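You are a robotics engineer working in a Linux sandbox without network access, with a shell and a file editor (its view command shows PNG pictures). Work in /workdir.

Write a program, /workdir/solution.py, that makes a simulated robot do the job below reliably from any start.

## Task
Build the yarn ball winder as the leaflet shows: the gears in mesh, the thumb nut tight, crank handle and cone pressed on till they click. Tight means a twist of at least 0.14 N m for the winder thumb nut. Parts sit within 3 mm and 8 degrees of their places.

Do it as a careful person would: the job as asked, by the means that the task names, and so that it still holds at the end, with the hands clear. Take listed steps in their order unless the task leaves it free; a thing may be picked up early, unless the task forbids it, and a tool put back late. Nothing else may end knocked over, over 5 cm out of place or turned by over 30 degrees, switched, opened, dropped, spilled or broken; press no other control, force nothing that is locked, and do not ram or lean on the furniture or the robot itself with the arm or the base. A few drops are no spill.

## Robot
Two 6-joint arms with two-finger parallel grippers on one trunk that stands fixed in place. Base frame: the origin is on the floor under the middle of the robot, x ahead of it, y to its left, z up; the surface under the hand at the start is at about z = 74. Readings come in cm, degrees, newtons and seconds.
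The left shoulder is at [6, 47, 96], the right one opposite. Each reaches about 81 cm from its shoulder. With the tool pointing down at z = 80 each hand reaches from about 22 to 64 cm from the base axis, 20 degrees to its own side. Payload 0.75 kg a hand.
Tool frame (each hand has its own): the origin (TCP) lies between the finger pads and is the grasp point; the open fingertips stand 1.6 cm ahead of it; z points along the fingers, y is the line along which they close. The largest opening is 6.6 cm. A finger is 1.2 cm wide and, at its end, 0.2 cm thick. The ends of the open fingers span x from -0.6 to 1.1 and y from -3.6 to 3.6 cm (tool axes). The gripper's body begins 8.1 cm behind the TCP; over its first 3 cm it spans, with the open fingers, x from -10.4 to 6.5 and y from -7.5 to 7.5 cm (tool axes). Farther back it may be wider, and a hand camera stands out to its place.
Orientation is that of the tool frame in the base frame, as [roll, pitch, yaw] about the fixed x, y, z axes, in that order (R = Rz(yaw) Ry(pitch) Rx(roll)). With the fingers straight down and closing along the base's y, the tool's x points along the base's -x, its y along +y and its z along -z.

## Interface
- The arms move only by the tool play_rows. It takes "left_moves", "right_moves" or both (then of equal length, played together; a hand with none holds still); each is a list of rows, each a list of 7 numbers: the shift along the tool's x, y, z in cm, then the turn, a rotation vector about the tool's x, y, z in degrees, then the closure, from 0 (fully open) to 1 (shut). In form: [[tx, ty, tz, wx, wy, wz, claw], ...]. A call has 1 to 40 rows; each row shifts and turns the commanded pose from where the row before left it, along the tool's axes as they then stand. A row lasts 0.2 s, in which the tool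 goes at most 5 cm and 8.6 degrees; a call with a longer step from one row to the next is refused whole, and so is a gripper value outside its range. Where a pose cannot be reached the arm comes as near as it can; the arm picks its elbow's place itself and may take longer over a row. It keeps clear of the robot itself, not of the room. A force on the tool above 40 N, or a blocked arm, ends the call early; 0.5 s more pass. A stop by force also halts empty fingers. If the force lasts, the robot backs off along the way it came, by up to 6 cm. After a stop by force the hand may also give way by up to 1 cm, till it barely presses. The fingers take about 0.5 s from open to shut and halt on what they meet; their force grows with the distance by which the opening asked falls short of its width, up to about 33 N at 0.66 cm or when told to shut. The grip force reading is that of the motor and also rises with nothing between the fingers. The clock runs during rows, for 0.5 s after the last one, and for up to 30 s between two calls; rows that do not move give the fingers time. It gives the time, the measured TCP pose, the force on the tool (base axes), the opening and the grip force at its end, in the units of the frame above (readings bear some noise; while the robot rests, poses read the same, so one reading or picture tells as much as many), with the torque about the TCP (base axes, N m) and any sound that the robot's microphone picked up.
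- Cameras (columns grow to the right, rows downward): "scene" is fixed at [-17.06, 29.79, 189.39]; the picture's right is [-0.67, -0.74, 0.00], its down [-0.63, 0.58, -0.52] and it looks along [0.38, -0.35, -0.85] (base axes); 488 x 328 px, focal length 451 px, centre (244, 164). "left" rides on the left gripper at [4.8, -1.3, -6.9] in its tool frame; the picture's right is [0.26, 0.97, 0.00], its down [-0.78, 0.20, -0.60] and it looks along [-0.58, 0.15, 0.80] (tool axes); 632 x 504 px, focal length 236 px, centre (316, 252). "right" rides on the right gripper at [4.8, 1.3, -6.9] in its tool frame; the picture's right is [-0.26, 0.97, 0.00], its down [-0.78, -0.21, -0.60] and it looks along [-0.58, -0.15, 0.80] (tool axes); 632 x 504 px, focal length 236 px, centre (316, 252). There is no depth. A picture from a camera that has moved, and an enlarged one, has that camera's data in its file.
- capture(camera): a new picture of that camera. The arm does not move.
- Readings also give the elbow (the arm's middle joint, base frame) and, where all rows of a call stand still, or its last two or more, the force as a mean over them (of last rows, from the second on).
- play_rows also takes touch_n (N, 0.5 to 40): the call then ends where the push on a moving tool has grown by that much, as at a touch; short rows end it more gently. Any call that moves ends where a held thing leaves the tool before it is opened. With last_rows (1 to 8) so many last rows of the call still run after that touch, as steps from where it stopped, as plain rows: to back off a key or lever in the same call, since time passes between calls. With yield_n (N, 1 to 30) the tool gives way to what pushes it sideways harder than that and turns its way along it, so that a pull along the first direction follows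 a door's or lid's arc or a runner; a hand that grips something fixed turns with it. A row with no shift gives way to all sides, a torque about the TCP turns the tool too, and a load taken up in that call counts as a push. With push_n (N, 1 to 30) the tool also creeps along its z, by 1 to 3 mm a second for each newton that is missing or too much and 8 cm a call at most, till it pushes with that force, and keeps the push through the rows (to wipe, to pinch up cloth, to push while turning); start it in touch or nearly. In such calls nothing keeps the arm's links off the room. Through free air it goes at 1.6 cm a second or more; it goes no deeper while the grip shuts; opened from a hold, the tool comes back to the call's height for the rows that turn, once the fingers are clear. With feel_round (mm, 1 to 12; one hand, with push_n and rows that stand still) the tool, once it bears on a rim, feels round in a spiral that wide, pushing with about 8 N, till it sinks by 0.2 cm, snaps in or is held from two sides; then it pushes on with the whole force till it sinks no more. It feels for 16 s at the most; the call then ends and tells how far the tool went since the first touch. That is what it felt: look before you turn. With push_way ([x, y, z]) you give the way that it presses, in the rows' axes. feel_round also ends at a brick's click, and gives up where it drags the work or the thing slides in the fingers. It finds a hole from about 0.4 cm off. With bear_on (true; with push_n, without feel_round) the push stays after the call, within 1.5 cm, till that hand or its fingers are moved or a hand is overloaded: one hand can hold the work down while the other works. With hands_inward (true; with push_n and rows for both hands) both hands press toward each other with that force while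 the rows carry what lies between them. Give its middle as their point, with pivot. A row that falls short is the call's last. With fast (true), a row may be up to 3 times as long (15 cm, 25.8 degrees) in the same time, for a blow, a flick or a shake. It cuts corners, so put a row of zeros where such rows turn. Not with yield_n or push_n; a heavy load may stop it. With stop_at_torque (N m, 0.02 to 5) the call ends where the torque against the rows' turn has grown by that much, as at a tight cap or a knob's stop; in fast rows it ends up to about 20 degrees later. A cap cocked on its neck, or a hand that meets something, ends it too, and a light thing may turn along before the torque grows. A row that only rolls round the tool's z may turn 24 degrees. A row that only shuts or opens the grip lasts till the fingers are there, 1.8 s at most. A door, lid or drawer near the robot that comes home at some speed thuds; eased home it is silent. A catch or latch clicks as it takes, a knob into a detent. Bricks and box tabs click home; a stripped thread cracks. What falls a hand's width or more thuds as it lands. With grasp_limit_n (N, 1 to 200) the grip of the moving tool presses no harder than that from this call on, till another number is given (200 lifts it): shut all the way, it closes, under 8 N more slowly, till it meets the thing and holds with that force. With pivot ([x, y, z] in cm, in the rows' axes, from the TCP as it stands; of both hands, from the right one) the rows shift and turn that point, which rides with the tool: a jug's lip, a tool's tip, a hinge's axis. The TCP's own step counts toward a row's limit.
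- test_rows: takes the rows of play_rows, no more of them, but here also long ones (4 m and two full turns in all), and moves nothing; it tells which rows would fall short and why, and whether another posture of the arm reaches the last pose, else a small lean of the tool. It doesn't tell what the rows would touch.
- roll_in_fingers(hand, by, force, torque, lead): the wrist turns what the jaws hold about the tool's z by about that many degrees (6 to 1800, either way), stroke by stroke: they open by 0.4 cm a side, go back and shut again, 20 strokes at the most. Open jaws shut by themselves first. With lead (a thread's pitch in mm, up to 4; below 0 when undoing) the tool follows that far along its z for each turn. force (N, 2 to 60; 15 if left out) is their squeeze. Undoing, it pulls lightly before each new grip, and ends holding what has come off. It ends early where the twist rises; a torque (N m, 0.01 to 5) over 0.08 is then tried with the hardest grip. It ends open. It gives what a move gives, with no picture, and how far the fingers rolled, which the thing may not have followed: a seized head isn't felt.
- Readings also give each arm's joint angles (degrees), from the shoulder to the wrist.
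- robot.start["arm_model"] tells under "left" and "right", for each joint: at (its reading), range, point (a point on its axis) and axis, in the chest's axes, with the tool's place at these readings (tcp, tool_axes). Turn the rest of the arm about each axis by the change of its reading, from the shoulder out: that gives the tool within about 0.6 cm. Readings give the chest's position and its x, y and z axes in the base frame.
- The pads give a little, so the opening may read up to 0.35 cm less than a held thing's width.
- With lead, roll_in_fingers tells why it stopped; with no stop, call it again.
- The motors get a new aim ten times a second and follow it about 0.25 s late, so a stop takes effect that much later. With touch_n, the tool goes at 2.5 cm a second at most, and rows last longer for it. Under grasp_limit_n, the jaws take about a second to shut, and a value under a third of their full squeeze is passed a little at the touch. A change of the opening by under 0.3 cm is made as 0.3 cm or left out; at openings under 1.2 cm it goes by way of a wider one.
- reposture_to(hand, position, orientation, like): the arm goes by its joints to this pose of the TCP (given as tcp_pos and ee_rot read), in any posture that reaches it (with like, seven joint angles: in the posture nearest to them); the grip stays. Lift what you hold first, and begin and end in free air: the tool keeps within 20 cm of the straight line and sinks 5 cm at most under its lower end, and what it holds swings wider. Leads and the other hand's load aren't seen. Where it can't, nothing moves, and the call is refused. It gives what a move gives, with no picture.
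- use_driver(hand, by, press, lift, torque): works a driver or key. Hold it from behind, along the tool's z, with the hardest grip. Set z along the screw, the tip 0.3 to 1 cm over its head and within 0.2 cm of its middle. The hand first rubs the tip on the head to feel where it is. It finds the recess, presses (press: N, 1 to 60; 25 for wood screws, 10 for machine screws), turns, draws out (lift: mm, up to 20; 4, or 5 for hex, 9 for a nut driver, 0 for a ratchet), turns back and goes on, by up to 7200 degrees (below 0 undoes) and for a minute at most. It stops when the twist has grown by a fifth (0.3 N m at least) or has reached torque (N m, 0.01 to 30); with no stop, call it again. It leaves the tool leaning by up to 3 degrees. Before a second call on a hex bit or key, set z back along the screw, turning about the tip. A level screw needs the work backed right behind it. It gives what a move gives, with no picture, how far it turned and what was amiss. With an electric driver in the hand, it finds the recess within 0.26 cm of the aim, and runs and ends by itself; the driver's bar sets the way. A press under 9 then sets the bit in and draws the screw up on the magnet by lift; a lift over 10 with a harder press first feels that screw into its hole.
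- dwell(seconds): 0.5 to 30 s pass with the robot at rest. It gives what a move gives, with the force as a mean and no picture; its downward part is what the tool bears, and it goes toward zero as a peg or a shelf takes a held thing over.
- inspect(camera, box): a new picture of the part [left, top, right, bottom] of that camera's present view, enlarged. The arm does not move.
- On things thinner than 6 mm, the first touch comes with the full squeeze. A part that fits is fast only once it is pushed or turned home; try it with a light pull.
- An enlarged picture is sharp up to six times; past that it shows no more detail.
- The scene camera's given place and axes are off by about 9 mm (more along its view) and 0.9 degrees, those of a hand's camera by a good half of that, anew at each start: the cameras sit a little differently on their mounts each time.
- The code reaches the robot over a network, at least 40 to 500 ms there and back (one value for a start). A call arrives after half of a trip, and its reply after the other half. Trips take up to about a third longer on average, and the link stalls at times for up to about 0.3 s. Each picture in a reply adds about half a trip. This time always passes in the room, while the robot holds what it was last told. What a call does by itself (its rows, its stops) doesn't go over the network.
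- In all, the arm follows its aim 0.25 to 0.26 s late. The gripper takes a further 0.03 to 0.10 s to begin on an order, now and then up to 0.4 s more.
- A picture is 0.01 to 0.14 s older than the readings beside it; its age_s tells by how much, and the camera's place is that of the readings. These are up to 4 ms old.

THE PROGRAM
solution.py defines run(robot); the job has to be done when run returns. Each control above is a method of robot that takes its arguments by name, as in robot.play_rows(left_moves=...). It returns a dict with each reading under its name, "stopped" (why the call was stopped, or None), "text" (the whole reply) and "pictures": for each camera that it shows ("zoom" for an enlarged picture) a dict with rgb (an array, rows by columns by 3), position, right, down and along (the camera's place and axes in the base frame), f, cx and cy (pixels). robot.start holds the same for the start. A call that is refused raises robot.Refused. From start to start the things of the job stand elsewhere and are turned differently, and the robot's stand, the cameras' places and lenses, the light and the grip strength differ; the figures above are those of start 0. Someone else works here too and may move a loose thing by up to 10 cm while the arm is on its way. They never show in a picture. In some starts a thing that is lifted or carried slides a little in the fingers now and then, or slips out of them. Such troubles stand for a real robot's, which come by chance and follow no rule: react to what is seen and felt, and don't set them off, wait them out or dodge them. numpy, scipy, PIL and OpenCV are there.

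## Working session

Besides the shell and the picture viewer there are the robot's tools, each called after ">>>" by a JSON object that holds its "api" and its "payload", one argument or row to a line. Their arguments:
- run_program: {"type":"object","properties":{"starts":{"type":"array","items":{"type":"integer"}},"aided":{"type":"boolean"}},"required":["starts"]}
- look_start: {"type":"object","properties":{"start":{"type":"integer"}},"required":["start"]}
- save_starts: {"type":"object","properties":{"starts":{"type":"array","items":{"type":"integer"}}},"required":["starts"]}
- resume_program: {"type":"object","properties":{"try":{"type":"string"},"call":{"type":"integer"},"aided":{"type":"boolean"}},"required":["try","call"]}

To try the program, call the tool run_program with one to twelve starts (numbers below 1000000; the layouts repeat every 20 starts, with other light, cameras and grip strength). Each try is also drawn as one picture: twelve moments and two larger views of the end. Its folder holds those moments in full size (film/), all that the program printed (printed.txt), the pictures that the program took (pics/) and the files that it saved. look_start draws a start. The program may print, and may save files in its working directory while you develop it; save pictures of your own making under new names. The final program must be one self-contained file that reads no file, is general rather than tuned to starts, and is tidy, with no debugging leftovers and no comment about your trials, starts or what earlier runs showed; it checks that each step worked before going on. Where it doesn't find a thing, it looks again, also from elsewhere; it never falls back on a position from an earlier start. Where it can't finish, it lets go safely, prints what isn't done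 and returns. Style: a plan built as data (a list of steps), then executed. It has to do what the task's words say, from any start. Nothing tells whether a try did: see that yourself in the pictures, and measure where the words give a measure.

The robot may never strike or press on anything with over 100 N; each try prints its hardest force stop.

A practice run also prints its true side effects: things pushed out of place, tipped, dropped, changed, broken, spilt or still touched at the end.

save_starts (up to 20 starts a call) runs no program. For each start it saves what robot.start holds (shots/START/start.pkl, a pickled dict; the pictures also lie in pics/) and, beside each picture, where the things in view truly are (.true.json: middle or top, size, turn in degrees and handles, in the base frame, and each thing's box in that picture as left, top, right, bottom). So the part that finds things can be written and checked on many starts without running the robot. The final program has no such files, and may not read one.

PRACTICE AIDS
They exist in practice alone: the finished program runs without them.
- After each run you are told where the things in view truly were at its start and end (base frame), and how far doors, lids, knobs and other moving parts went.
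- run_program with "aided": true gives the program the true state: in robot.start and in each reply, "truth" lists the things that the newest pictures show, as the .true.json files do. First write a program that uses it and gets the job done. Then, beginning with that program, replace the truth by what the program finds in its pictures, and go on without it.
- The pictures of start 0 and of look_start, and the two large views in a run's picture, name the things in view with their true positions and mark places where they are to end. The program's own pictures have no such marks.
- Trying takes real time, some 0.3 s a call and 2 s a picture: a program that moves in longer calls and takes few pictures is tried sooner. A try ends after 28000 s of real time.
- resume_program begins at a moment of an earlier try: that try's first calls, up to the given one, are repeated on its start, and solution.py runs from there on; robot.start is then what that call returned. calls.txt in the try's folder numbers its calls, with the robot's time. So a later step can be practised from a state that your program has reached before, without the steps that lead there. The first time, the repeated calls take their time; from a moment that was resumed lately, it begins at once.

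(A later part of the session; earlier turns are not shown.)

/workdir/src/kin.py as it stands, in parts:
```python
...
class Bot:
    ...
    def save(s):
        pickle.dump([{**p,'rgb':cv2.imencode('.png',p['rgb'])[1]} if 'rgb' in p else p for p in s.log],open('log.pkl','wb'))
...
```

View /workdir/runs/049_start127/film.png

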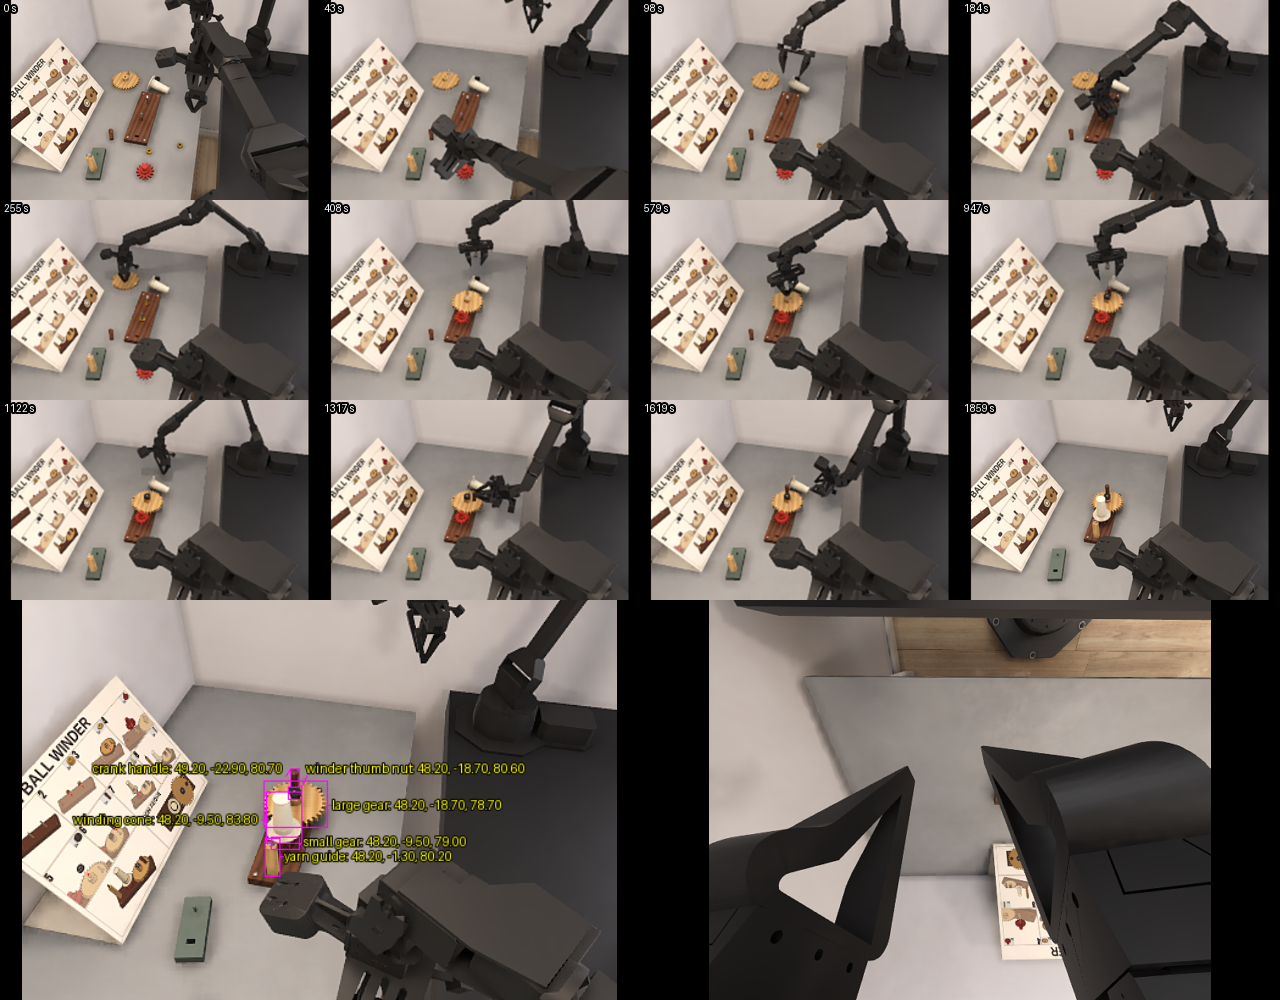

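>>> {"api": "run_program", "payload": {
  "starts": [137,138,139,140,141,142,147],
  "aided": false
}}

```text
start 137: the program ran to its end; ended at 1233 s after 646 calls; force stops 0; side effects: none; picture: runs/050_start137/film.png
truly, at the start (base frame, cm): brass spacer middle [45.0, -13.5, 74.5], turned -131.0 degrees; brass spacer middle [63.0, -4.6, 74.5], turned 19.0 degrees; large gear middle [56.2, -38.9, 75.7], turned -5.0 degrees; small gear middle [38.9, 12.9, 76.0], turned -163.0 degrees; yarn guide middle [63.1, 10.3, 80.0], turned -98.0 degrees; winder thumb nut middle [36.9, -4.6, 74.6], turned 92.0 degrees; crank handle middle [38.1, -13.8, 74.9], turned -117.0 degrees; winding cone middle [35.8, -23.2, 76.6], turned -166.0 degrees
truly, at the end (base frame, cm): brass spacer middle [53.2, -18.7, 76.5], turned 81.0 degrees; large gear middle [53.2, -18.7, 78.7], turned 19.0 degrees; small gear middle [53.2, -9.5, 79.0], turned 137.0 degrees; yarn guide middle [53.2, -1.3, 80.2], turned -91.0 degrees; winder thumb nut middle [53.2, -18.7, 80.6], turned 76.0 degrees; crank handle middle [57.3, -17.2, 80.7], turned 128.0 degrees; winding cone middle [53.2, -9.5, 83.8], turned 82.0 degrees; teal mailer right front ear middle [38.1, 46.1, 74.1], turned to -0.0 degrees (shut 90.0, open 0.0); teal mailer right inner wall middle [47.8, 37.7, 74.1], turned to 0.0 degrees (shut 90.0, open 0.0); teal mailer right wall top middle [47.8, 41.4, 74.1], turned to 0.0 degrees (shut 90.0, open 0.0); teal mailer right outer wall middle [47.8, 45.2, 74.1], turned to 0.0 degrees (shut 90.0, open 0.0); teal mailer front wall middle [38.0, 59.0, 74.1], turned to 0.0 degrees (shut 90.0, open 0.0); safety pin box middle [57.5, 29.0, 74.8], turned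 -97.0 degrees
truly, parts that move: teal mailer right front ear turns from 90 (shut) to 0 (open) degrees: -0 at the start, -0 to -0 on the way, -0 at the end; teal mailer right inner wall turns from 90 (shut) to 0 (open) degrees: 0 at the start, 0 to 0 on the way, 0 at the end; teal mailer right wall top turns from 90 (shut) to 0 (open) degrees: 0 at the start, 0 to 0 on the way, 0 at the end; teal mailer right outer wall turns from 90 (shut) to 0 (open) degrees: 0 at the start, 0 to 0 on the way, 0 at the end; teal mailer front wall turns from 90 (shut) to 0 (open) degrees: 0 at the start, 0 to 0 on the way, 0 at the end; teal mailer right lid wing turns from 90 (shut) to 0 (open) degrees: 0 at the start, 0 to 0 on the way, 0 at the end
spacer on the plain axle: the spacer is not where it was
The winder is built.

start 138: the program ran to its end; ended at 1113 s after 566 calls; force stops 0; side effects: none; picture: runs/050_start138/film.png
truly, at the start (base frame, cm): brass spacer middle [29.3, -32.0, 74.5], turned -23.0 degrees; brass spacer middle [28.4, 13.4, 74.5], turned 59.0 degrees; large gear middle [48.8, -38.3, 75.7], turned 145.0 degrees; small gear middle [33.6, 21.5, 76.0], turned 66.0 degrees; yarn guide middle [45.8, 14.8, 80.0], turned -62.0 degrees; winder thumb nut middle [30.4, -12.8, 74.6], turned 6.0 degrees; crank handle middle [53.6, -9.6, 74.9], turned 65.0 degrees; winding cone middle [55.7, -15.9, 76.5], turned 50.0 degrees; parts holder middle [47.2, 12.1, 75.6], turned -62.0 degrees; safety pin box middle [47.5, 29.0, 74.8], turned -97.0 degrees; leaflet middle [74.6, -11.5, 87.3], turned -89.0 degrees
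truly, at the end (base frame, cm): brass spacer middle [43.2, -18.7, 76.5], turned 87.0 degrees; large gear middle [43.2, -18.7, 78.7], turned 158.0 degrees; small gear middle [43.2, -9.5, 79.0], turned 102.0 degrees; yarn guide middle [43.2, -1.3, 80.2], turned -91.0 degrees; winder thumb nut middle [43.2, -18.7, 80.6], turned -6.0 degrees; crank handle middle [39.1, -17.1, 80.7], turned 146.0 degrees; winding cone middle [43.2, -9.5, 83.8], turned 144.0 degrees; teal mailer right inner wall middle [37.8, 37.7, 74.1], turned to 0.0 degrees (shut 90.0, open 0.0); teal mailer right front ear middle [28.1, 46.1, 74.1], turned to -0.0 degrees (shut 90.0, open 0.0); teal mailer right wall top middle [37.8, 41.4, 74.1], turned to 0.0 degrees (shut 90.0, open 0.0); teal mailer right outer wall middle [37.8, 45.2, 74.1], turned to 0.0 degrees (shut 90.0, open 0.0); safety pin box middle [47.5, 29.0, 74.8], turned -97.0 degrees; teal mailer right back ear middle [47.5, 46.1, 74.1], turned to 0.0 degrees (shut 90.0, open 0.0); parts holder middle [46.9, 12.4, 75.6], turned -61.0 degrees; teal mailer middle [37.8, 59.0, 74.1], turned -90.0 degrees
truly, parts that move: teal mailer right inner wall turns from 90 (shut) to 0 (open) degrees: 0 at the start, 0 to 0 on the way, 0 at the end; teal mailer right front ear turns from 90 (shut) to 0 (open) degrees: -0 at the start, -0 to -0 on the way, -0 at the end; teal mailer right wall top turns from 90 (shut) to 0 (open) degrees: 0 at the start, 0 to 0 on the way, 0 at the end; teal mailer right outer wall turns from 90 (shut) to 0 (open) degrees: 0 at the start, 0 to 0 on the way, 0 at the end; teal mailer right back ear turns from 90 (shut) to 0 (open) degrees: 0 at the start, 0 to 0 on the way, 0 at the end; teal mailer front wall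 turns from 90 (shut) to 0 (open) degrees: 0 at the start, 0 to 0 on the way, 0 at the end; teal mailer right lid wing turns from 90 (shut) to 0 (open) degrees: 0 at the start, 0 to 0 on the way, 0 at the end
The winder is built.

start 139: the program ran to its end; ended at 1024 s after 471 calls; force stops 0; side effects: none; picture: runs/050_start139/film.png
truly, at the start (base frame, cm): brass spacer middle [40.9, 13.7, 74.5], turned 8.0 degrees; brass spacer middle [34.6, -22.4, 74.5], turned -149.0 degrees; large gear middle [64.4, -38.4, 75.7], turned -145.0 degrees; small gear middle [30.7, 6.3, 76.0], turned -43.0 degrees; yarn guide middle [50.7, 14.3, 80.0], turned -98.0 degrees; winder thumb nut middle [32.3, -5.4, 74.6], turned -50.0 degrees; crank handle middle [33.0, 17.1, 74.9], turned 121.0 degrees; winding cone middle [30.5, -44.2, 76.6], turned -92.0 degrees; parts holder middle [50.3, 11.3, 75.6], turned -98.0 degrees; safety pin box middle [47.5, 29.0, 74.8], turned -97.0 degrees; leaflet middle [67.6, -2.2, 87.3], turned -86.0 degrees
truly, at the end (base frame, cm): brass spacer middle [43.2, -18.7, 76.5], turned -33.0 degrees; brass spacer middle [43.2, -9.5, 76.5], turned -135.0 degrees; large gear middle [43.2, -18.7, 78.7], turned -101.0 degrees; small gear middle [43.2, -9.5, 79.0], turned -76.0 degrees; yarn guide middle [43.2, -1.3, 80.2], turned -90.0 degrees; winder thumb nut middle [43.2, -18.7, 80.6], turned -83.0 degrees; crank handle middle [42.3, -23.0, 80.7], turned 21.0 degrees; winding cone middle [43.2, -9.5, 83.8], turned 175.0 degrees; teal mailer right inner wall middle [37.8, 37.7, 74.1], turned to 0.0 degrees (shut 90.0, open 0.0); teal mailer right front ear middle [28.1, 46.1, 74.1], turned to -0.0 degrees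 (shut 90.0, open 0.0); teal mailer right wall top middle [37.8, 41.4, 74.1], turned to 0.0 degrees (shut 90.0, open 0.0); teal mailer right outer wall middle [37.8, 45.2, 74.1], turned to 0.0 degrees (shut 90.0, open 0.0); safety pin box middle [47.5, 29.0, 74.8], turned -97.0 degrees; teal mailer right back ear middle [47.5, 46.1, 74.1], turned to 0.0 degrees (shut 90.0, open 0.0); teal mailer front wall middle [28.0, 59.0, 74.1], turned to 0.0 degrees (shut 90.0, open 0.0); teal mailer middle [37.8, 59.0, 74.1], turned -90.0 degrees
truly, parts that move: teal mailer right inner wall turns from 90 (shut) to 0 (open) degrees: 0 at the start, 0 to 0 on the way, 0 at the end; teal mailer right front ear turns from 90 (shut) to 0 (open) degrees: -0 at the start, -0 to -0 on the way, -0 at the end; teal mailer right wall top turns from 90 (shut) to 0 (open) degrees: 0 at the start, 0 to 0 on the way, 0 at the end; teal mailer right outer wall turns from 90 (shut) to 0 (open) degrees: 0 at the start, 0 to 0 on the way, 0 at the end; teal mailer right back ear turns from 90 (shut) to 0 (open) degrees: 0 at the start, 0 to 0 on the way, 0 at the end; teal mailer front wall turns from 90 (shut) to 0 (open) degrees: 0 at the start, 0 to 0 on the way, 0 at the end; teal mailer right lid wing turns from 90 (shut) to 0 (open) degrees: 0 at the start, 0 to 0 on the way, 0 at the end
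The winder is built.

start 140: the program ran to its end; ended at 939 s after 437 calls; force stops 0; side effects: none; picture: runs/050_start140/film.png
truly, at the start (base frame, cm): brass spacer middle [31.8, 10.5, 74.5], turned 23.0 degrees; brass spacer middle [22.8, -25.4, 74.5], turned 44.0 degrees; large gear middle [38.0, -42.6, 75.7], turned 104.0 degrees; small gear middle [49.3, -2.7, 76.0], turned 87.0 degrees; yarn guide middle [45.2, 13.0, 80.0], turned -90.0 degrees; winder thumb nut middle [21.4, -6.6, 74.6], turned -87.0 degrees; crank handle middle [40.6, -4.2, 76.9], turned -117.0 degrees; winding cone middle [52.4, -18.5, 76.6], turned -33.0 degrees; parts holder middle [45.2, 10.0, 75.6], turned -90.0 degrees; safety pin box middle [42.5, 29.0, 74.8], turned -97.0 degrees; leaflet middle [67.1, -6.3, 87.3], turned -90.0 degrees; teal mailer right inner wall middle [32.8, 37.7, 74.1], turned to 0.0 degrees (shut 90.0, open 0.0); teal mailer right wall top middle [32.8, 41.4, 74.1], turned to 0.0 degrees (shut 90.0, open 0.0); teal mailer right outer wall middle [32.8, 45.2, 74.1], turned to 0.0 degrees (shut 90.0, open 0.0)
truly, at the end (base frame, cm): brass spacer middle [38.2, -18.7, 76.5], turned -84.0 degrees; large gear middle [38.2, -18.7, 78.7], turned 156.0 degrees; small gear middle [38.2, -9.5, 79.0], turned 134.0 degrees; yarn guide middle [38.2, -1.3, 80.2], turned -90.0 degrees; winder thumb nut middle [38.2, -18.7, 80.6], turned -114.0 degrees; crank handle middle [34.2, -16.9, 80.7], turned 34.0 degrees; winding cone middle [38.2, -9.5, 83.8], turned -129.0 degrees; teal mailer right inner wall middle [32.8, 37.7, 74.1], turned to 0.0 degrees (shut 90.0, open 0.0); teal mailer right wall top middle [32.8, 41.4,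 74.1], turned to 0.0 degrees (shut 90.0, open 0.0); teal mailer right outer wall middle [32.8, 45.2, 74.1], turned to 0.0 degrees (shut 90.0, open 0.0); teal mailer right front ear middle [23.1, 46.1, 74.1], turned to -0.0 degrees (shut 90.0, open 0.0); safety pin box middle [42.5, 29.0, 74.8], turned -97.0 degrees; teal mailer right back ear middle [42.5, 46.1, 74.1], turned to 0.0 degrees (shut 90.0, open 0.0); teal mailer middle [32.8, 59.0, 74.1], turned -90.0 degrees; parts holder middle [45.0, 10.0, 75.6], turned -88.0 degrees; teal mailer right lid wing middle [52.4, 47.2, 74.1], turned to 0.0 degrees (shut 90.0, open 0.0)
truly, parts that move: teal mailer right inner wall turns from 90 (shut) to 0 (open) degrees: 0 at the start, 0 to 0 on the way, 0 at the end; teal mailer right wall top turns from 90 (shut) to 0 (open) degrees: 0 at the start, 0 to 0 on the way, 0 at the end; teal mailer right outer wall turns from 90 (shut) to 0 (open) degrees: 0 at the start, 0 to 0 on the way, 0 at the end; teal mailer right front ear turns from 90 (shut) to 0 (open) degrees: -0 at the start, -0 to -0 on the way, -0 at the end; teal mailer right back ear turns from 90 (shut) to 0 (open) degrees: 0 at the start, 0 to 0 on the way, 0 at the end; teal mailer front wall turns from 90 (shut) to 0 (open) degrees: 0 at the start, 0 to 0 on the way, 0 at the end; teal mailer right lid wing turns from 90 (shut) to 0 (open) degrees: 0 at the start, 0 to 0 on the way, 0 at the end
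The winder is built.

start 141: the program ran to its end; ended at 1217 s after 560 calls; force stops 0; side effects: none; picture: runs/050_start141/film.png
truly, at the start (base frame, cm): brass spacer middle [42.6, 9.2, 74.5], turned -38.0 degrees; brass spacer middle [59.5, -14.1, 74.5], turned -99.0 degrees; large gear middle [55.4, -37.5, 75.7], turned -177.0 degrees; small gear middle [59.4, -2.3, 76.0], turned -80.0 degrees; yarn guide middle [54.7, 15.2, 80.0], turned -105.0 degrees; winder thumb nut middle [37.1, 3.8, 74.6], turned 152.0 degrees; crank handle middle [31.7, 10.2, 74.9], turned 133.0 degrees; winding cone middle [60.8, -20.8, 76.6], turned 33.0 degrees; parts holder middle [54.0, 12.3, 75.6], turned -105.0 degrees; safety pin box middle [52.5, 29.0, 74.8], turned -97.0 degrees; teal mailer right inner wall middle [42.8, 37.7, 74.1], turned to 0.0 degrees (shut 90.0, open 0.0); teal mailer right wall top middle [42.8, 41.4, 74.1], turned to 0.0 degrees (shut 90.0, open 0.0); teal mailer right front ear middle [33.1, 46.1, 74.1], turned to -0.0 degrees (shut 90.0, open 0.0); teal mailer right outer wall middle [42.8, 45.2, 74.1], turned to 0.0 degrees (shut 90.0, open 0.0)
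truly, at the end (base frame, cm): brass spacer middle [48.2, -9.5, 76.5], turned -59.0 degrees; large gear middle [48.2, -18.7, 78.7], turned -157.0 degrees; small gear middle [48.2, -9.5, 79.0], turned -130.0 degrees; yarn guide middle [48.2, -1.3, 80.2], turned -90.0 degrees; winder thumb nut middle [48.2, -18.7, 80.5], turned 89.0 degrees; crank handle middle [44.2, -20.4, 80.7], turned 179.0 degrees; winding cone middle [48.2, -9.5, 83.8], turned -130.0 degrees; teal mailer right front ear middle [33.1, 46.1, 74.1], turned to -0.0 degrees (shut 90.0, open 0.0); teal mailer right inner wall middle [42.8, 37.7, 74.1], turned to 0.0 degrees (shut 90.0, open 0.0); teal mailer right wall top middle [42.8, 41.4, 74.1], turned to 0.0 degrees (shut 90.0, open 0.0); teal mailer right outer wall middle [42.8, 45.2, 74.1], turned to 0.0 degrees (shut 90.0, open 0.0); safety pin box middle [52.5, 29.0, 74.8], turned -97.0 degrees; teal mailer front wall middle [33.0, 59.0, 74.1], turned to 0.0 degrees (shut 90.0, open 0.0); teal mailer right back ear middle [52.5, 46.1, 74.1], turned to 0.0 degrees (shut 90.0, open 0.0); teal mailer middle [42.8, 59.0, 74.1], turned -90.0 degrees
truly, parts that move: teal mailer right inner wall turns from 90 (shut) to 0 (open) degrees: 0 at the start, 0 to 0 on the way, 0 at the end; teal mailer right wall top turns from 90 (shut) to 0 (open) degrees: 0 at the start, 0 to 0 on the way, 0 at the end; teal mailer right front ear turns from 90 (shut) to 0 (open) degrees: -0 at the start, -0 to -0 on the way, -0 at the end; teal mailer right outer wall turns from 90 (shut) to 0 (open) degrees: 0 at the start, 0 to 0 on the way, 0 at the end; teal mailer front wall turns from 90 (shut) to 0 (open) degrees: 0 at the start, 0 to 0 on the way, 0 at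 the end; teal mailer right back ear turns from 90 (shut) to 0 (open) degrees: 0 at the start, 0 to 0 on the way, 0 at the end; teal mailer right lid wing turns from 90 (shut) to 0 (open) degrees: 0 at the start, 0 to 0 on the way, 0 at the end
The winder is built.

start 142: the program ran to its end; ended at 870 s after 423 calls; force stops 0; side effects: none; picture: runs/050_start142/film.png
truly, at the start (base frame, cm): brass spacer middle [46.3, -21.6, 74.5], turned 99.0 degrees; brass spacer middle [27.9, -49.5, 74.5], turned -143.0 degrees; large gear middle [56.0, -39.2, 75.7], turned 60.0 degrees; small gear middle [29.9, 15.0, 76.0], turned 74.0 degrees; yarn guide middle [44.8, 7.9, 80.0], turned -89.0 degrees; winder thumb nut middle [28.1, -30.6, 74.6], turned -113.0 degrees; winding cone middle [39.6, -46.0, 76.6], turned 99.0 degrees; parts holder middle [44.9, 4.9, 75.6], turned -89.0 degrees; safety pin box middle [42.5, 24.0, 74.8], turned -97.0 degrees; leaflet middle [64.8, -4.6, 87.3], turned -76.0 degrees; teal mailer right inner wall middle [32.8, 32.7, 74.1], turned to 0.0 degrees (shut 90.0, open 0.0); teal mailer right wall top middle [32.8, 36.4, 74.1], turned to 0.0 degrees (shut 90.0, open 0.0); teal mailer right outer wall middle [32.8, 40.2, 74.1], turned to 0.0 degrees (shut 90.0, open 0.0)
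truly, at the end (base frame, cm): brass spacer middle [38.2, -14.5, 76.5], turned 112.0 degrees; large gear middle [38.2, -23.7, 78.7], turned 18.0 degrees; small gear middle [38.2, -14.5, 79.0], turned -42.0 degrees; yarn guide middle [38.2, -6.3, 80.2], turned -91.0 degrees; winder thumb nut middle [38.2, -23.7, 80.5], turned -105.0 degrees; crank handle middle [42.4, -22.3, 80.7], turned -50.0 degrees; winding cone middle [38.2, -14.5, 83.8], turned 134.0 degrees; teal mailer right inner wall middle [32.8, 32.7, 74.1], turned to 0.0 degrees (shut 90.0, open 0.0); teal mailer right wall top middle [32.8, 36.4, 74.1], turned to 0.0 degrees (shut 90.0, open 0.0); teal mailer right front ear middle [23.1, 41.1, 74.1], turned to -0.0 degrees (shut 90.0, open 0.0); teal mailer right outer wall middle [32.8, 40.2, 74.1], turned to 0.0 degrees (shut 90.0, open 0.0); safety pin box middle [42.5, 24.0, 74.8], turned -97.0 degrees; teal mailer right back ear middle [42.5, 41.1, 74.1], turned to 0.0 degrees (shut 90.0, open 0.0); teal mailer front wall middle [23.0, 54.0, 74.1], turned to 0.0 degrees (shut 90.0, open 0.0); teal mailer middle [32.8, 54.0, 74.1], turned -90.0 degrees; teal mailer back wall middle [42.7, 54.0, 74.1], turned to -0.0 degrees (shut 90.0, open 0.0)
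truly, parts that move: teal mailer right inner wall turns from 90 (shut) to 0 (open) degrees: 0 at the start, 0 to 0 on the way, 0 at the end; teal mailer right wall top turns from 90 (shut) to 0 (open) degrees: 0 at the start, 0 to 0 on the way, 0 at the end; teal mailer right outer wall turns from 90 (shut) to 0 (open) degrees: 0 at the start, 0 to 0 on the way, 0 at the end; teal mailer right back ear turns from 90 (shut) to 0 (open) degrees: 0 at the start, 0 to 0 on the way, 0 at the end; teal mailer right front ear turns from 90 (shut) to 0 (open) degrees: -0 at the start, -0 to -0 on the way, -0 at the end; teal mailer front wall turns from 90 (shut) to 0 (open) degrees: 0 at the start, 0 to 0 on the way, 0 at the end; teal mailer back wall turns from 90 (shut) to 0 (open) degrees: -0 at the start, -0 to -0 on the way, -0 at the end; teal mailer right lid wing turns from 90 (shut) to 0 (open) degrees: 0 at the start, 0 to 0 on the way, 0 at the end
The winder is built.

start 147: the program ran to its end; ended at 1041 s after 556 calls; force stops 0; side effects: none; picture: runs/050_start147/film.png
truly, at the start (base frame, cm): brass spacer middle [31.4, -1.6, 74.5], turned 156.0 degrees; brass spacer middle [42.2, 3.4, 74.5], turned -109.0 degrees; large gear middle [62.7, -33.2, 75.7], turned -92.0 degrees; small gear middle [41.7, 11.6, 76.0], turned 119.0 degrees; yarn guide middle [58.7, 15.3, 80.0], turned -79.0 degrees; winder thumb nut middle [47.9, -37.2, 74.6], turned 25.0 degrees; crank handle middle [58.5, -0.9, 74.9], turned -168.0 degrees; winding cone middle [45.2, -30.0, 76.6], turned -130.0 degrees; parts holder middle [59.3, 12.3, 75.6], turned -79.0 degrees; safety pin box middle [52.5, 29.0, 74.8], turned -97.0 degrees; teal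 mailer right inner wall middle [42.8, 37.7, 74.1], turned to 0.0 degrees (shut 90.0, open 0.0); teal mailer right wall top middle [42.8, 41.4, 74.1], turned to 0.0 degrees (shut 90.0, open 0.0); teal mailer right front ear middle [33.1, 46.1, 74.1], turned to -0.0 degrees (shut 90.0, open 0.0); teal mailer right outer wall middle [42.8, 45.2, 74.1], turned to 0.0 degrees (shut 90.0, open 0.0)
truly, at the end (base frame, cm): brass spacer middle [48.2, -9.5, 76.5], turned 140.0 degrees; brass spacer middle [48.2, -18.7, 76.5], turned -89.0 degrees; large gear middle [48.2, -18.7, 78.7], turned -64.0 degrees; small gear middle [48.2, -9.5, 79.0], turned 69.0 degrees; yarn guide middle [48.2, -1.3, 80.2], turned -90.0 degrees; winder thumb nut middle [48.2, -18.7, 80.6], turned 50.0 degrees; crank handle middle [50.1, -22.6, 80.7], turned -84.0 degrees; winding cone middle [48.2, -9.5, 83.8], turned 54.0 degrees; teal mailer right front ear middle [33.1, 46.1, 74.1], turned to -0.0 degrees (shut 90.0, open 0.0); teal mailer right inner wall middle [42.8, 37.7, 74.1], turned to 0.0 degrees (shut 90.0, open 0.0); teal mailer right wall top middle [42.8, 41.4, 74.1], turned to 0.0 degrees (shut 90.0, open 0.0); teal mailer right outer wall middle [42.8, 45.2, 74.1], turned to 0.0 degrees (shut 90.0, open 0.0); safety pin box middle [52.5, 29.0, 74.8], turned -97.0 degrees; teal mailer front wall middle [33.0, 59.0, 74.1], turned to 0.0 degrees (shut 90.0, open 0.0); teal mailer right back ear middle [52.5, 46.1, 74.1], turned to 0.0 degrees (shut 90.0, open 0.0); teal mailer middle [42.8, 59.0, 74.1], turned -90.0 degrees
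truly, parts that move: teal mailer right inner wall turns from 90 (shut) to 0 (open) degrees: 0 at the start, 0 to 0 on the way, 0 at the end; teal mailer right wall top turns from 90 (shut) to 0 (open) degrees: 0 at the start, 0 to 0 on the way, 0 at the end; teal mailer right front ear turns from 90 (shut) to 0 (open) degrees: -0 at the start, -0 to -0 on the way, -0 at the end; teal mailer right outer wall turns from 90 (shut) to 0 (open) degrees: 0 at the start, 0 to 0 on the way, 0 at the end; teal mailer front wall turns from 90 (shut) to 0 (open) degrees: 0 at the start, 0 to 0 on the way, 0 at the end; teal mailer right back ear turns from 90 (shut) to 0 (open) degrees: 0 at the start, 0 to 0 on the way, 0 at the end; teal mailer right lid wing turns from 90 (shut) to 0 (open) degrees: 0 at the start, 0 to 0 on the way, 0 at the end
crank handle pressed on to the large gear's pin: the right arm cannot reach that far
The winder is built.
```

```bash
cd /workdir && cmp solution.py final_v5.py && echo same && python - <<'E'
from PIL import Image, ImageDraw
import glob
runs=sorted(glob.glob('runs/049_start*')+glob.glob('runs/050_start*'))
S=Image.new('RGB',(5*330,3*300))
for k,r in enumerate(runs):
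    f=sorted(glob.glob(r+'/film/*'))[-1]
    im=Image.open(f).convert('RGB'); w,h=im.size
    im=im.crop((int(w*.25),int(h*.25),int(w*.7),int(h*.86))).resize((330,300),Image.LANCZOS)
    ImageDraw.Draw(im).text((3,3),r[-3:],fill='yellow')
    S.paste(im,((k%5)*330,(k//5)*300))
S.save('v/b.png'); print(f,w,h)
E
ls runs/049_start127/pics/*.png | wc -l; ls runs/049_start127/pics | grep png | awk -F_ '{printf $1" "}'; grep -n "open(\|imread\|np.load\|pickle\|truth" solution.py; sed -n 2180,2370p solution.py
```

```text
same
runs/050_start147/film/11_1041s.png 640 400
328
000 000 000 006 007 008 011 012 013 015 016 017 020 021 023 024 028 029 030 033 034 035 038 040 043 046 049 052 055 060 063 065 068 070 073 080 082 087 089 090 096 097 1000 1001 100 101 105 106 111 114 121 123 124 130 131 136 137 140 141 146 147 151 153 158 160 161 165 166 168 169 172 173 176 177 180 181 185 186 192 194 201 203 209 215 217 222 225 226 229 230 233 234 236 237 242 243 249 250 252 253 257 258 263 265 270 279 280 282 283 285 286 292 295 300 302 306 308 315 319 321 325 328 334 338 340 344 347 348 354 355 358 359 363 364 377 378 386 387 393 394 401 402 409 410 418 419 426 427 435 436 443 444 448 450 456 460 465 466 472 473 478 479 481 482 487 488 490 491 493 494 499 502 507 509 515 517 518 522 523 526 527 529 530 537 538 540 541 546 547 549 550 569 570 572 573 576 577 582 585 589 592 600 603 609 613 615 620 622 628 632 635 639 641 647 651 653 658 660 666 671 673 677 679 685 689 692 698 702 703 705 706 711 712 714 715 721 722 725 726 728 729 731 732 734 735 741 744 748 750 754 756 757 759 760 764 765 771 772 778 779 781 782 787 788 790 791 793 794 796 797 799 800 802 803 808 811 816 818 823 825 826 832 833 836 837 839 840 844 845 848 849 865 868 872 875 881 885 887 891 893 894 897 898 901 902 904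 905 909 910 913 914 932 933 935 936 954 955 957 958 976 978 984 986 987 992 993 995 996 
NUT_OPENING = 3.8
NUT_TORQUE = 0.28
ROLL_STIFFNESS = 0.15 / DEG


def over_nut(arm, nut, roll):
    """The upright tool pose in which the wrist, at this roll, turns about the nut's axis."""
    tool = frame(rot_y(np.pi), nut.pose[:3, 3] + 2.05 * UP)
    return tool @ frame(rot_z(roll - arm.joints_at(tool)[5]))


def clear_stroke(bench, nut):
    """The first and last roll of the longest stroke in which the hand touches nothing."""
    rolls = np.arange(-150, 151, 10) * DEG
    clear = bench.room(np.array([over_nut(bench.arm, nut, roll) for roll in rolls]), hand_points(NUT_OPENING),
                       [nut, *bench.named(LARGE_GEAR.name)]) > 0.3
    stretches = np.split(np.arange(len(rolls)), np.flatnonzero(np.diff(clear)) + 1)
    longest = max(stretches, key=lambda stretch: clear[stretch].sum())
    return rolls[longest[0]], rolls[longest[-1]]


def holds_torque(arm):
    """Turns on, a little at a time; returns whether the twist rises well above that of a tight nut."""
    for _ in range(14):
        arm.roll(2.5 * DEG, 1.3 * DEG)
        by_lag = (arm.order[5] - arm.joints[5]) * ROLL_STIFFNESS
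        by_motor = arm.reply[arm.side + "_ft_torque"][2]
        if min(by_lag, by_motor) > 0.7 * NUT_TORQUE and by_lag + by_motor > 2 * NUT_TORQUE:
            return True
    return False


def screw_down(bench, nut):
    """Runs the nut down its thread stroke by stroke, and tightens it."""
    arm, height, stopped = bench.arm, nut.local[2, 3] - nut.seat.place[2], False
    first, last = clear_stroke(bench, nut)
    for _ in range(int(9 * 2 * np.pi / (last - first + 0.1)) + 3):
        tool = over_nut(arm, nut, first)
        if np.linalg.norm((arm.pose - tool)[:3, 3]) > 1:
            bench.travel(arm, backed(tool, 3))
            arm.grip(NUT_OPENING)
        arm.settle(tool, within=0.1, tries=3, step=0.6)
        arm.grip(0)
        if abs(arm.opening - 2.7) > 0.4:
            raise Setback("the fingers have missed the thumb nut")
        if height > nut.seat.catch - 0.15:
            arm.glide(shifted(arm.pose, -0.15 * UP))
        tight = (stopped or height < 0.05) and holds_torque(arm)
        stopped = not tight and arm.roll(last - arm.joints[5], 8 * DEG, stop_at_torque=0.1)
        arm.grip(NUT_OPENING)
        if stopped:
            arm.anchor()
        if tight:
            return withdraw(bench)
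        arm.roll(first - arm.joints[5], 22 * DEG)
        height = height_over_seat(bench, nut)
    raise Setback("the thumb nut does not come tight")


def has_clicked(bench):
    return any(word in arm.heard for arm in bench.arms for word in ("snap", "click"))


def press_home(bench, part):
    """Presses on top of the part with the shut fingertips, harder and harder, till it clicks."""
    cost, arm, hand = fingertip_way(bench, part, [top_of(part) + 3 * UP], [top_of(part) - 0.3 * UP], 32)
    if not np.isfinite(cost):
        raise Setback(f"no hand can press on the {part.name}")
    bench.travel(arm, shifted(hand, top_of(part) + 3 * UP))
    height_over_seat(bench, part)
    bench.travel(arm, shifted(hand, top_of(part) + 3 * UP))
    arm.grip(0)
    arm.settle(shifted(hand, top_of(part) + 0.5 * UP), FINGERTIP, within=0.1, tries=3)
    arm.glide(shifted(hand, top_of(part) - 0.2 * UP), step=0.2)
    for force in (8, 12, 15, 18, 21, 24, 27, 30, 30):
        arm.push(force)
        off = apply(arm.pose, FINGERTIP) - top_of(part)
        if has_clicked(bench) or arm.reply["stopped"] or off[2] < -1.2:
            break
    arm.anchor()
    arm.glide(shifted(hand, top_of(part) + 5 * UP), step=0.6)
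    arm.grip(4)
    if not has_clicked(bench):
        raise Setback(f"the {part.name} has not clicked")


# ---------------------------------------------------------------- the steps

def make_room(bench):
    """Moves aside the parts that lie on the base, or that the growing winder would touch or shut in."""
    for _ in range(10):
        if bench.lost:
            seek_missing(bench)
        move = clearing_move(bench, [step.arguments for step in PLAN if step.arguments])
        if move is None:
            return
        perform(bench, move)


def count_as_fitted(bench, part):
    put_on_seat(bench, part, 0)
    part.fitted = True


def slide_on(bench, kind, seat):
    count_as_fitted(bench, put_on(bench, kind, seat))


def screw_on(bench, kind, seat):
    nut = put_on(bench, kind, seat)
    screw_down(bench, nut)
    if height_over_seat(bench, nut) > 0.3:
        raise Setback("the thumb nut has jammed too high up")
    count_as_fitted(bench, nut)


def press_on(bench, kind, seat):
    part = put_on(bench, kind, seat)
    if not has_clicked(bench):
        press_home(bench, part)
    count_as_fitted(bench, part)


def clear_hands(bench):
    """Puts down whatever is still held, and takes both hands away."""
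    arm, part = bench.arm, bench.arm.held
    if part:
        move = move_aside(bench, part)
        if move:
            set_down(bench, move)
        else:
            drop = TABLE - apply(part.pose, part.shape.corners)[:, 2].min()
            arm.glide(shifted(arm.pose, drop * UP), step=0.3)
            let_go(arm, arm.opening + 1)
            withdraw(bench)
    bench.travel(arm, PARKING[arm.side])


# ---------------------------------------------------------------- the plan

Step = namedtuple("Step", "title action arguments", defaults=((),))

PLAN = [
    Step("find the base and the parts", survey),
    Step("make room around the base", make_room),
    Step("spacer on the plain axle", slide_on, (SPACER, Seat("base", (*PLAIN_AXLE, DECK), 4.17, any_turn))),
    Step("spacer on the threaded axle", slide_on, (SPACER, Seat("base", (*THREADED_AXLE, DECK), 5.1, any_turn))),
    Step("large gear on the threaded axle", slide_on,
         (LARGE_GEAR, Seat("base", (*THREADED_AXLE, DECK + 1), 4.1, pin_outwards))),
    Step("small gear on the plain axle, in mesh", slide_on,
         (SMALL_GEAR, Seat("base", (*PLAIN_AXLE, DECK + 1), 3.17, in_mesh))),
    Step("thumb nut screwed on tight", screw_on,
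         (NUT, Seat("base", (*THREADED_AXLE, DECK + 3.87), 1.23, any_turn, catch=0.83, lean=6))),
    Step("crank handle pressed on to the large gear's pin", press_on,
         (CRANK, Seat("large gear", (*CRANK_PIN, 1.2), 2.2, any_turn, catch=0.12))),
    Step("cone pressed on to the small gear", press_on,
         (CONE, Seat("small gear", (0, 0, 2.15), 1.85, any_turn, catch=0.2))),
    Step("yarn guide in its slot", slide_on, (GUIDE, Seat("base", (*MORTISE, DECK), 1.6, either_way))),
]
LAST_STEP = Step("hands clear", clear_hands)
TRIES = 10


def carry_out(bench, step, after_setback=False):
    """Does the step, trying again after each setback; returns whether it got done."""
    for _ in range(TRIES):
        try:
            if after_setback:
                recover(bench)
            step.action(bench, *step.arguments)
            return True
        except Exception as setback:  # whatever it is, the hands still have to end up clear
            print(f"{step.title}: {setback}")
            after_setback = True
    return False


def run(robot):
    bench = Bench(robot)
    left = list(PLAN)
    while left and carry_out(bench, left[0]):
        left.pop(0)
    if not carry_out(bench, LAST_STEP, after_setback=bool(left)):
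        left.append(LAST_STEP)
    print("Not done: " + "; ".join(step.title for step in left) if left else "The winder is built.")
```

View /workdir/v/b.png

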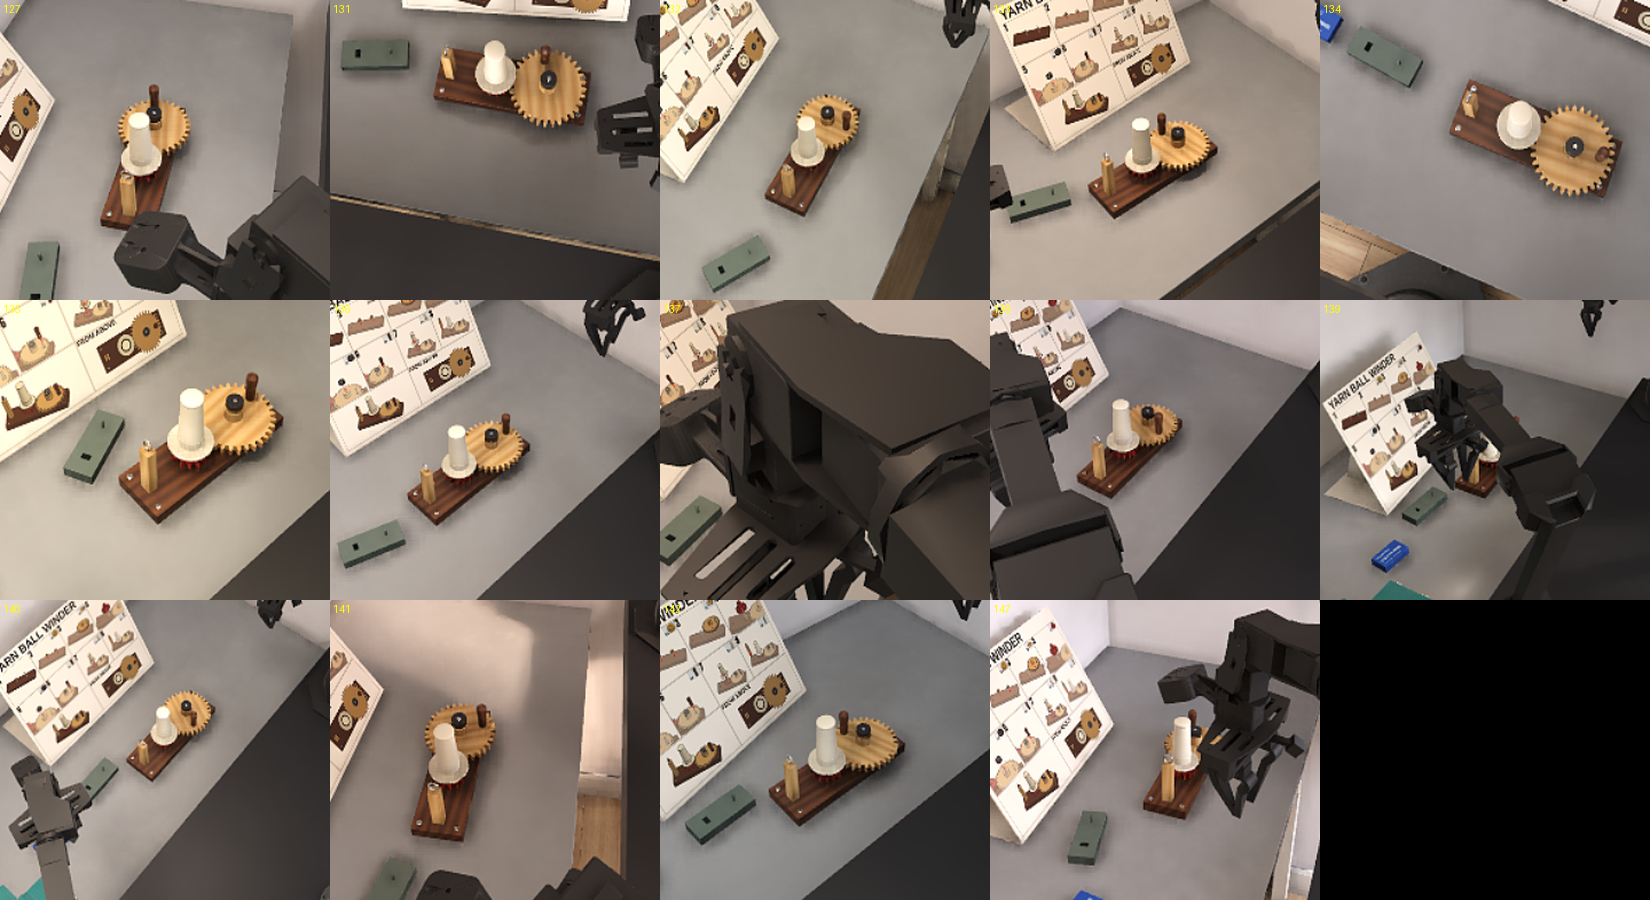

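```bash
cd /workdir && python - <<'E'
from PIL import Image, ImageDraw
import glob
ns=[265,270,279,283,292,302,319,338,358,465,472,478,502,509,517,526,537,546,569,582,600,620,639,660,679,698,711,728,744,757,771,790,808,825,844,887,904,913,935,957]
S=Image.new('RGB',(8*240,5*192))
for k,n in enumerate(ns):
    f=glob.glob(f'runs/049_start127/pics/{n:03d}_*.png')[0]
    im=Image.open(f).convert('RGB').resize((240,192),Image.LANCZOS)
    ImageDraw.Draw(im).text((3,3),str(n),fill='yellow')
    S.paste(im,((k%8)*240,(k//8)*192))
S.save('v/a.png')
E
```

```text
(no output)
```

View /workdir/v/a.png

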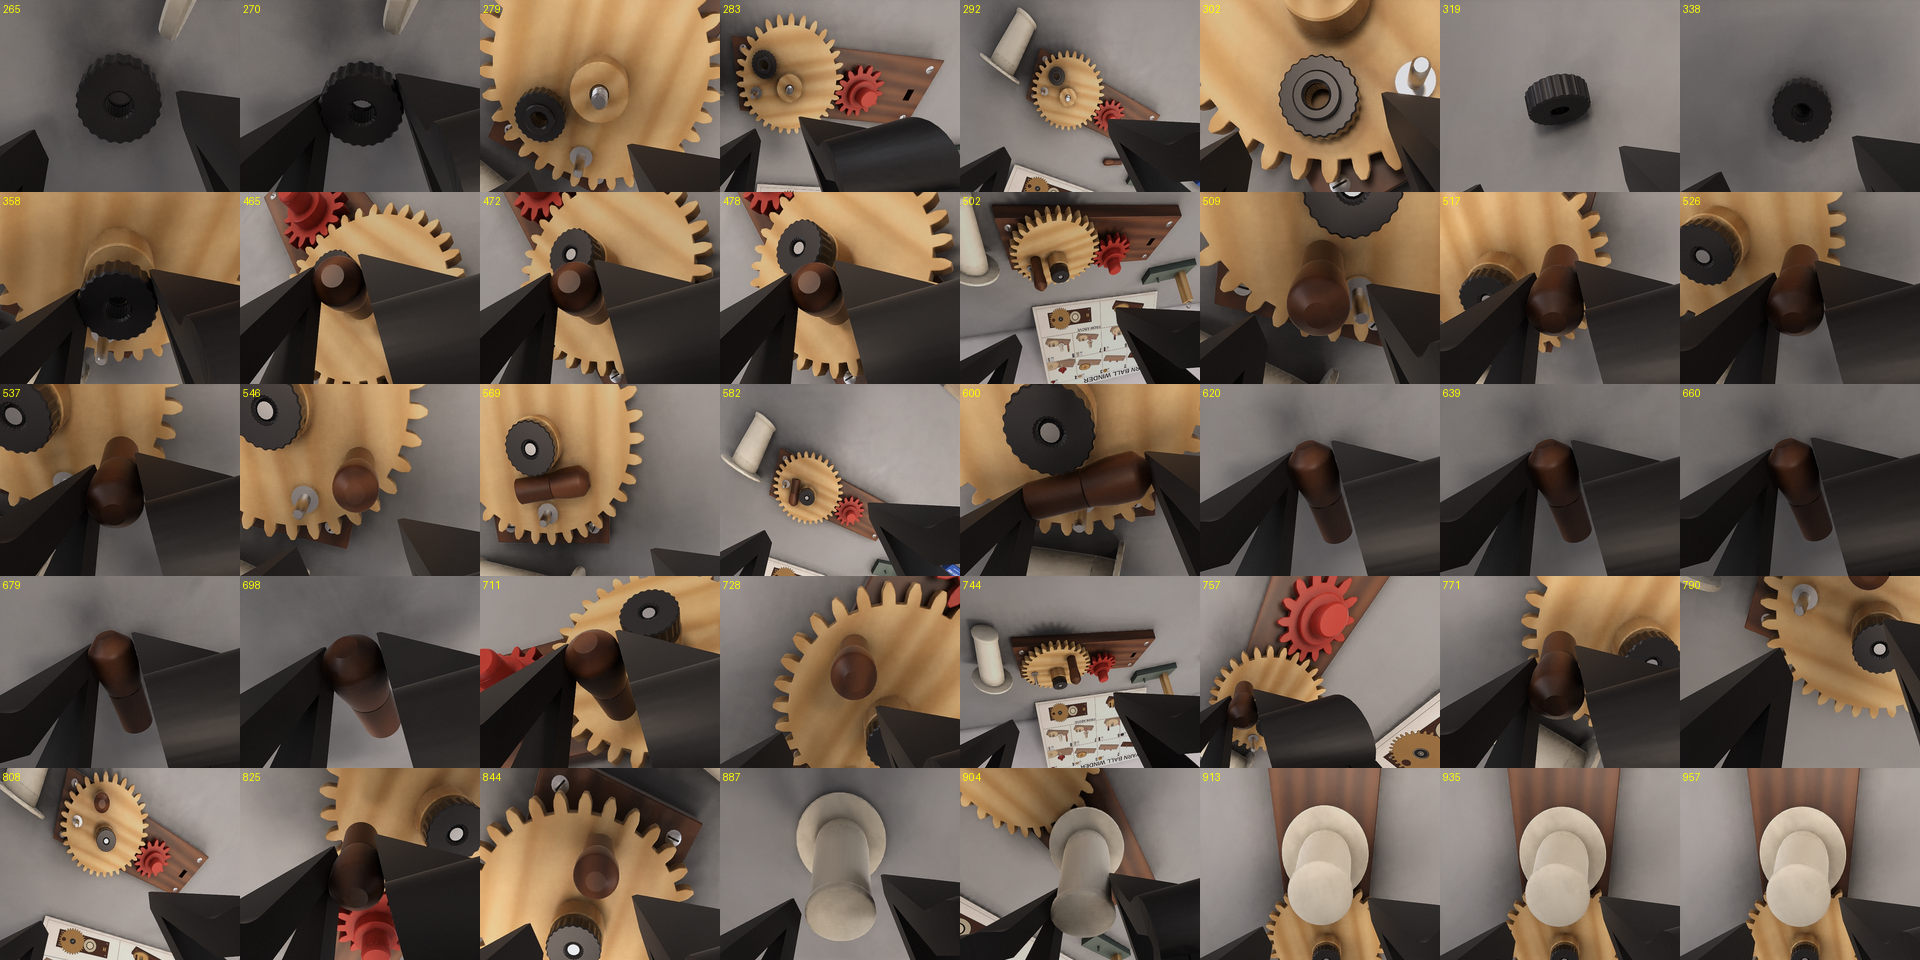

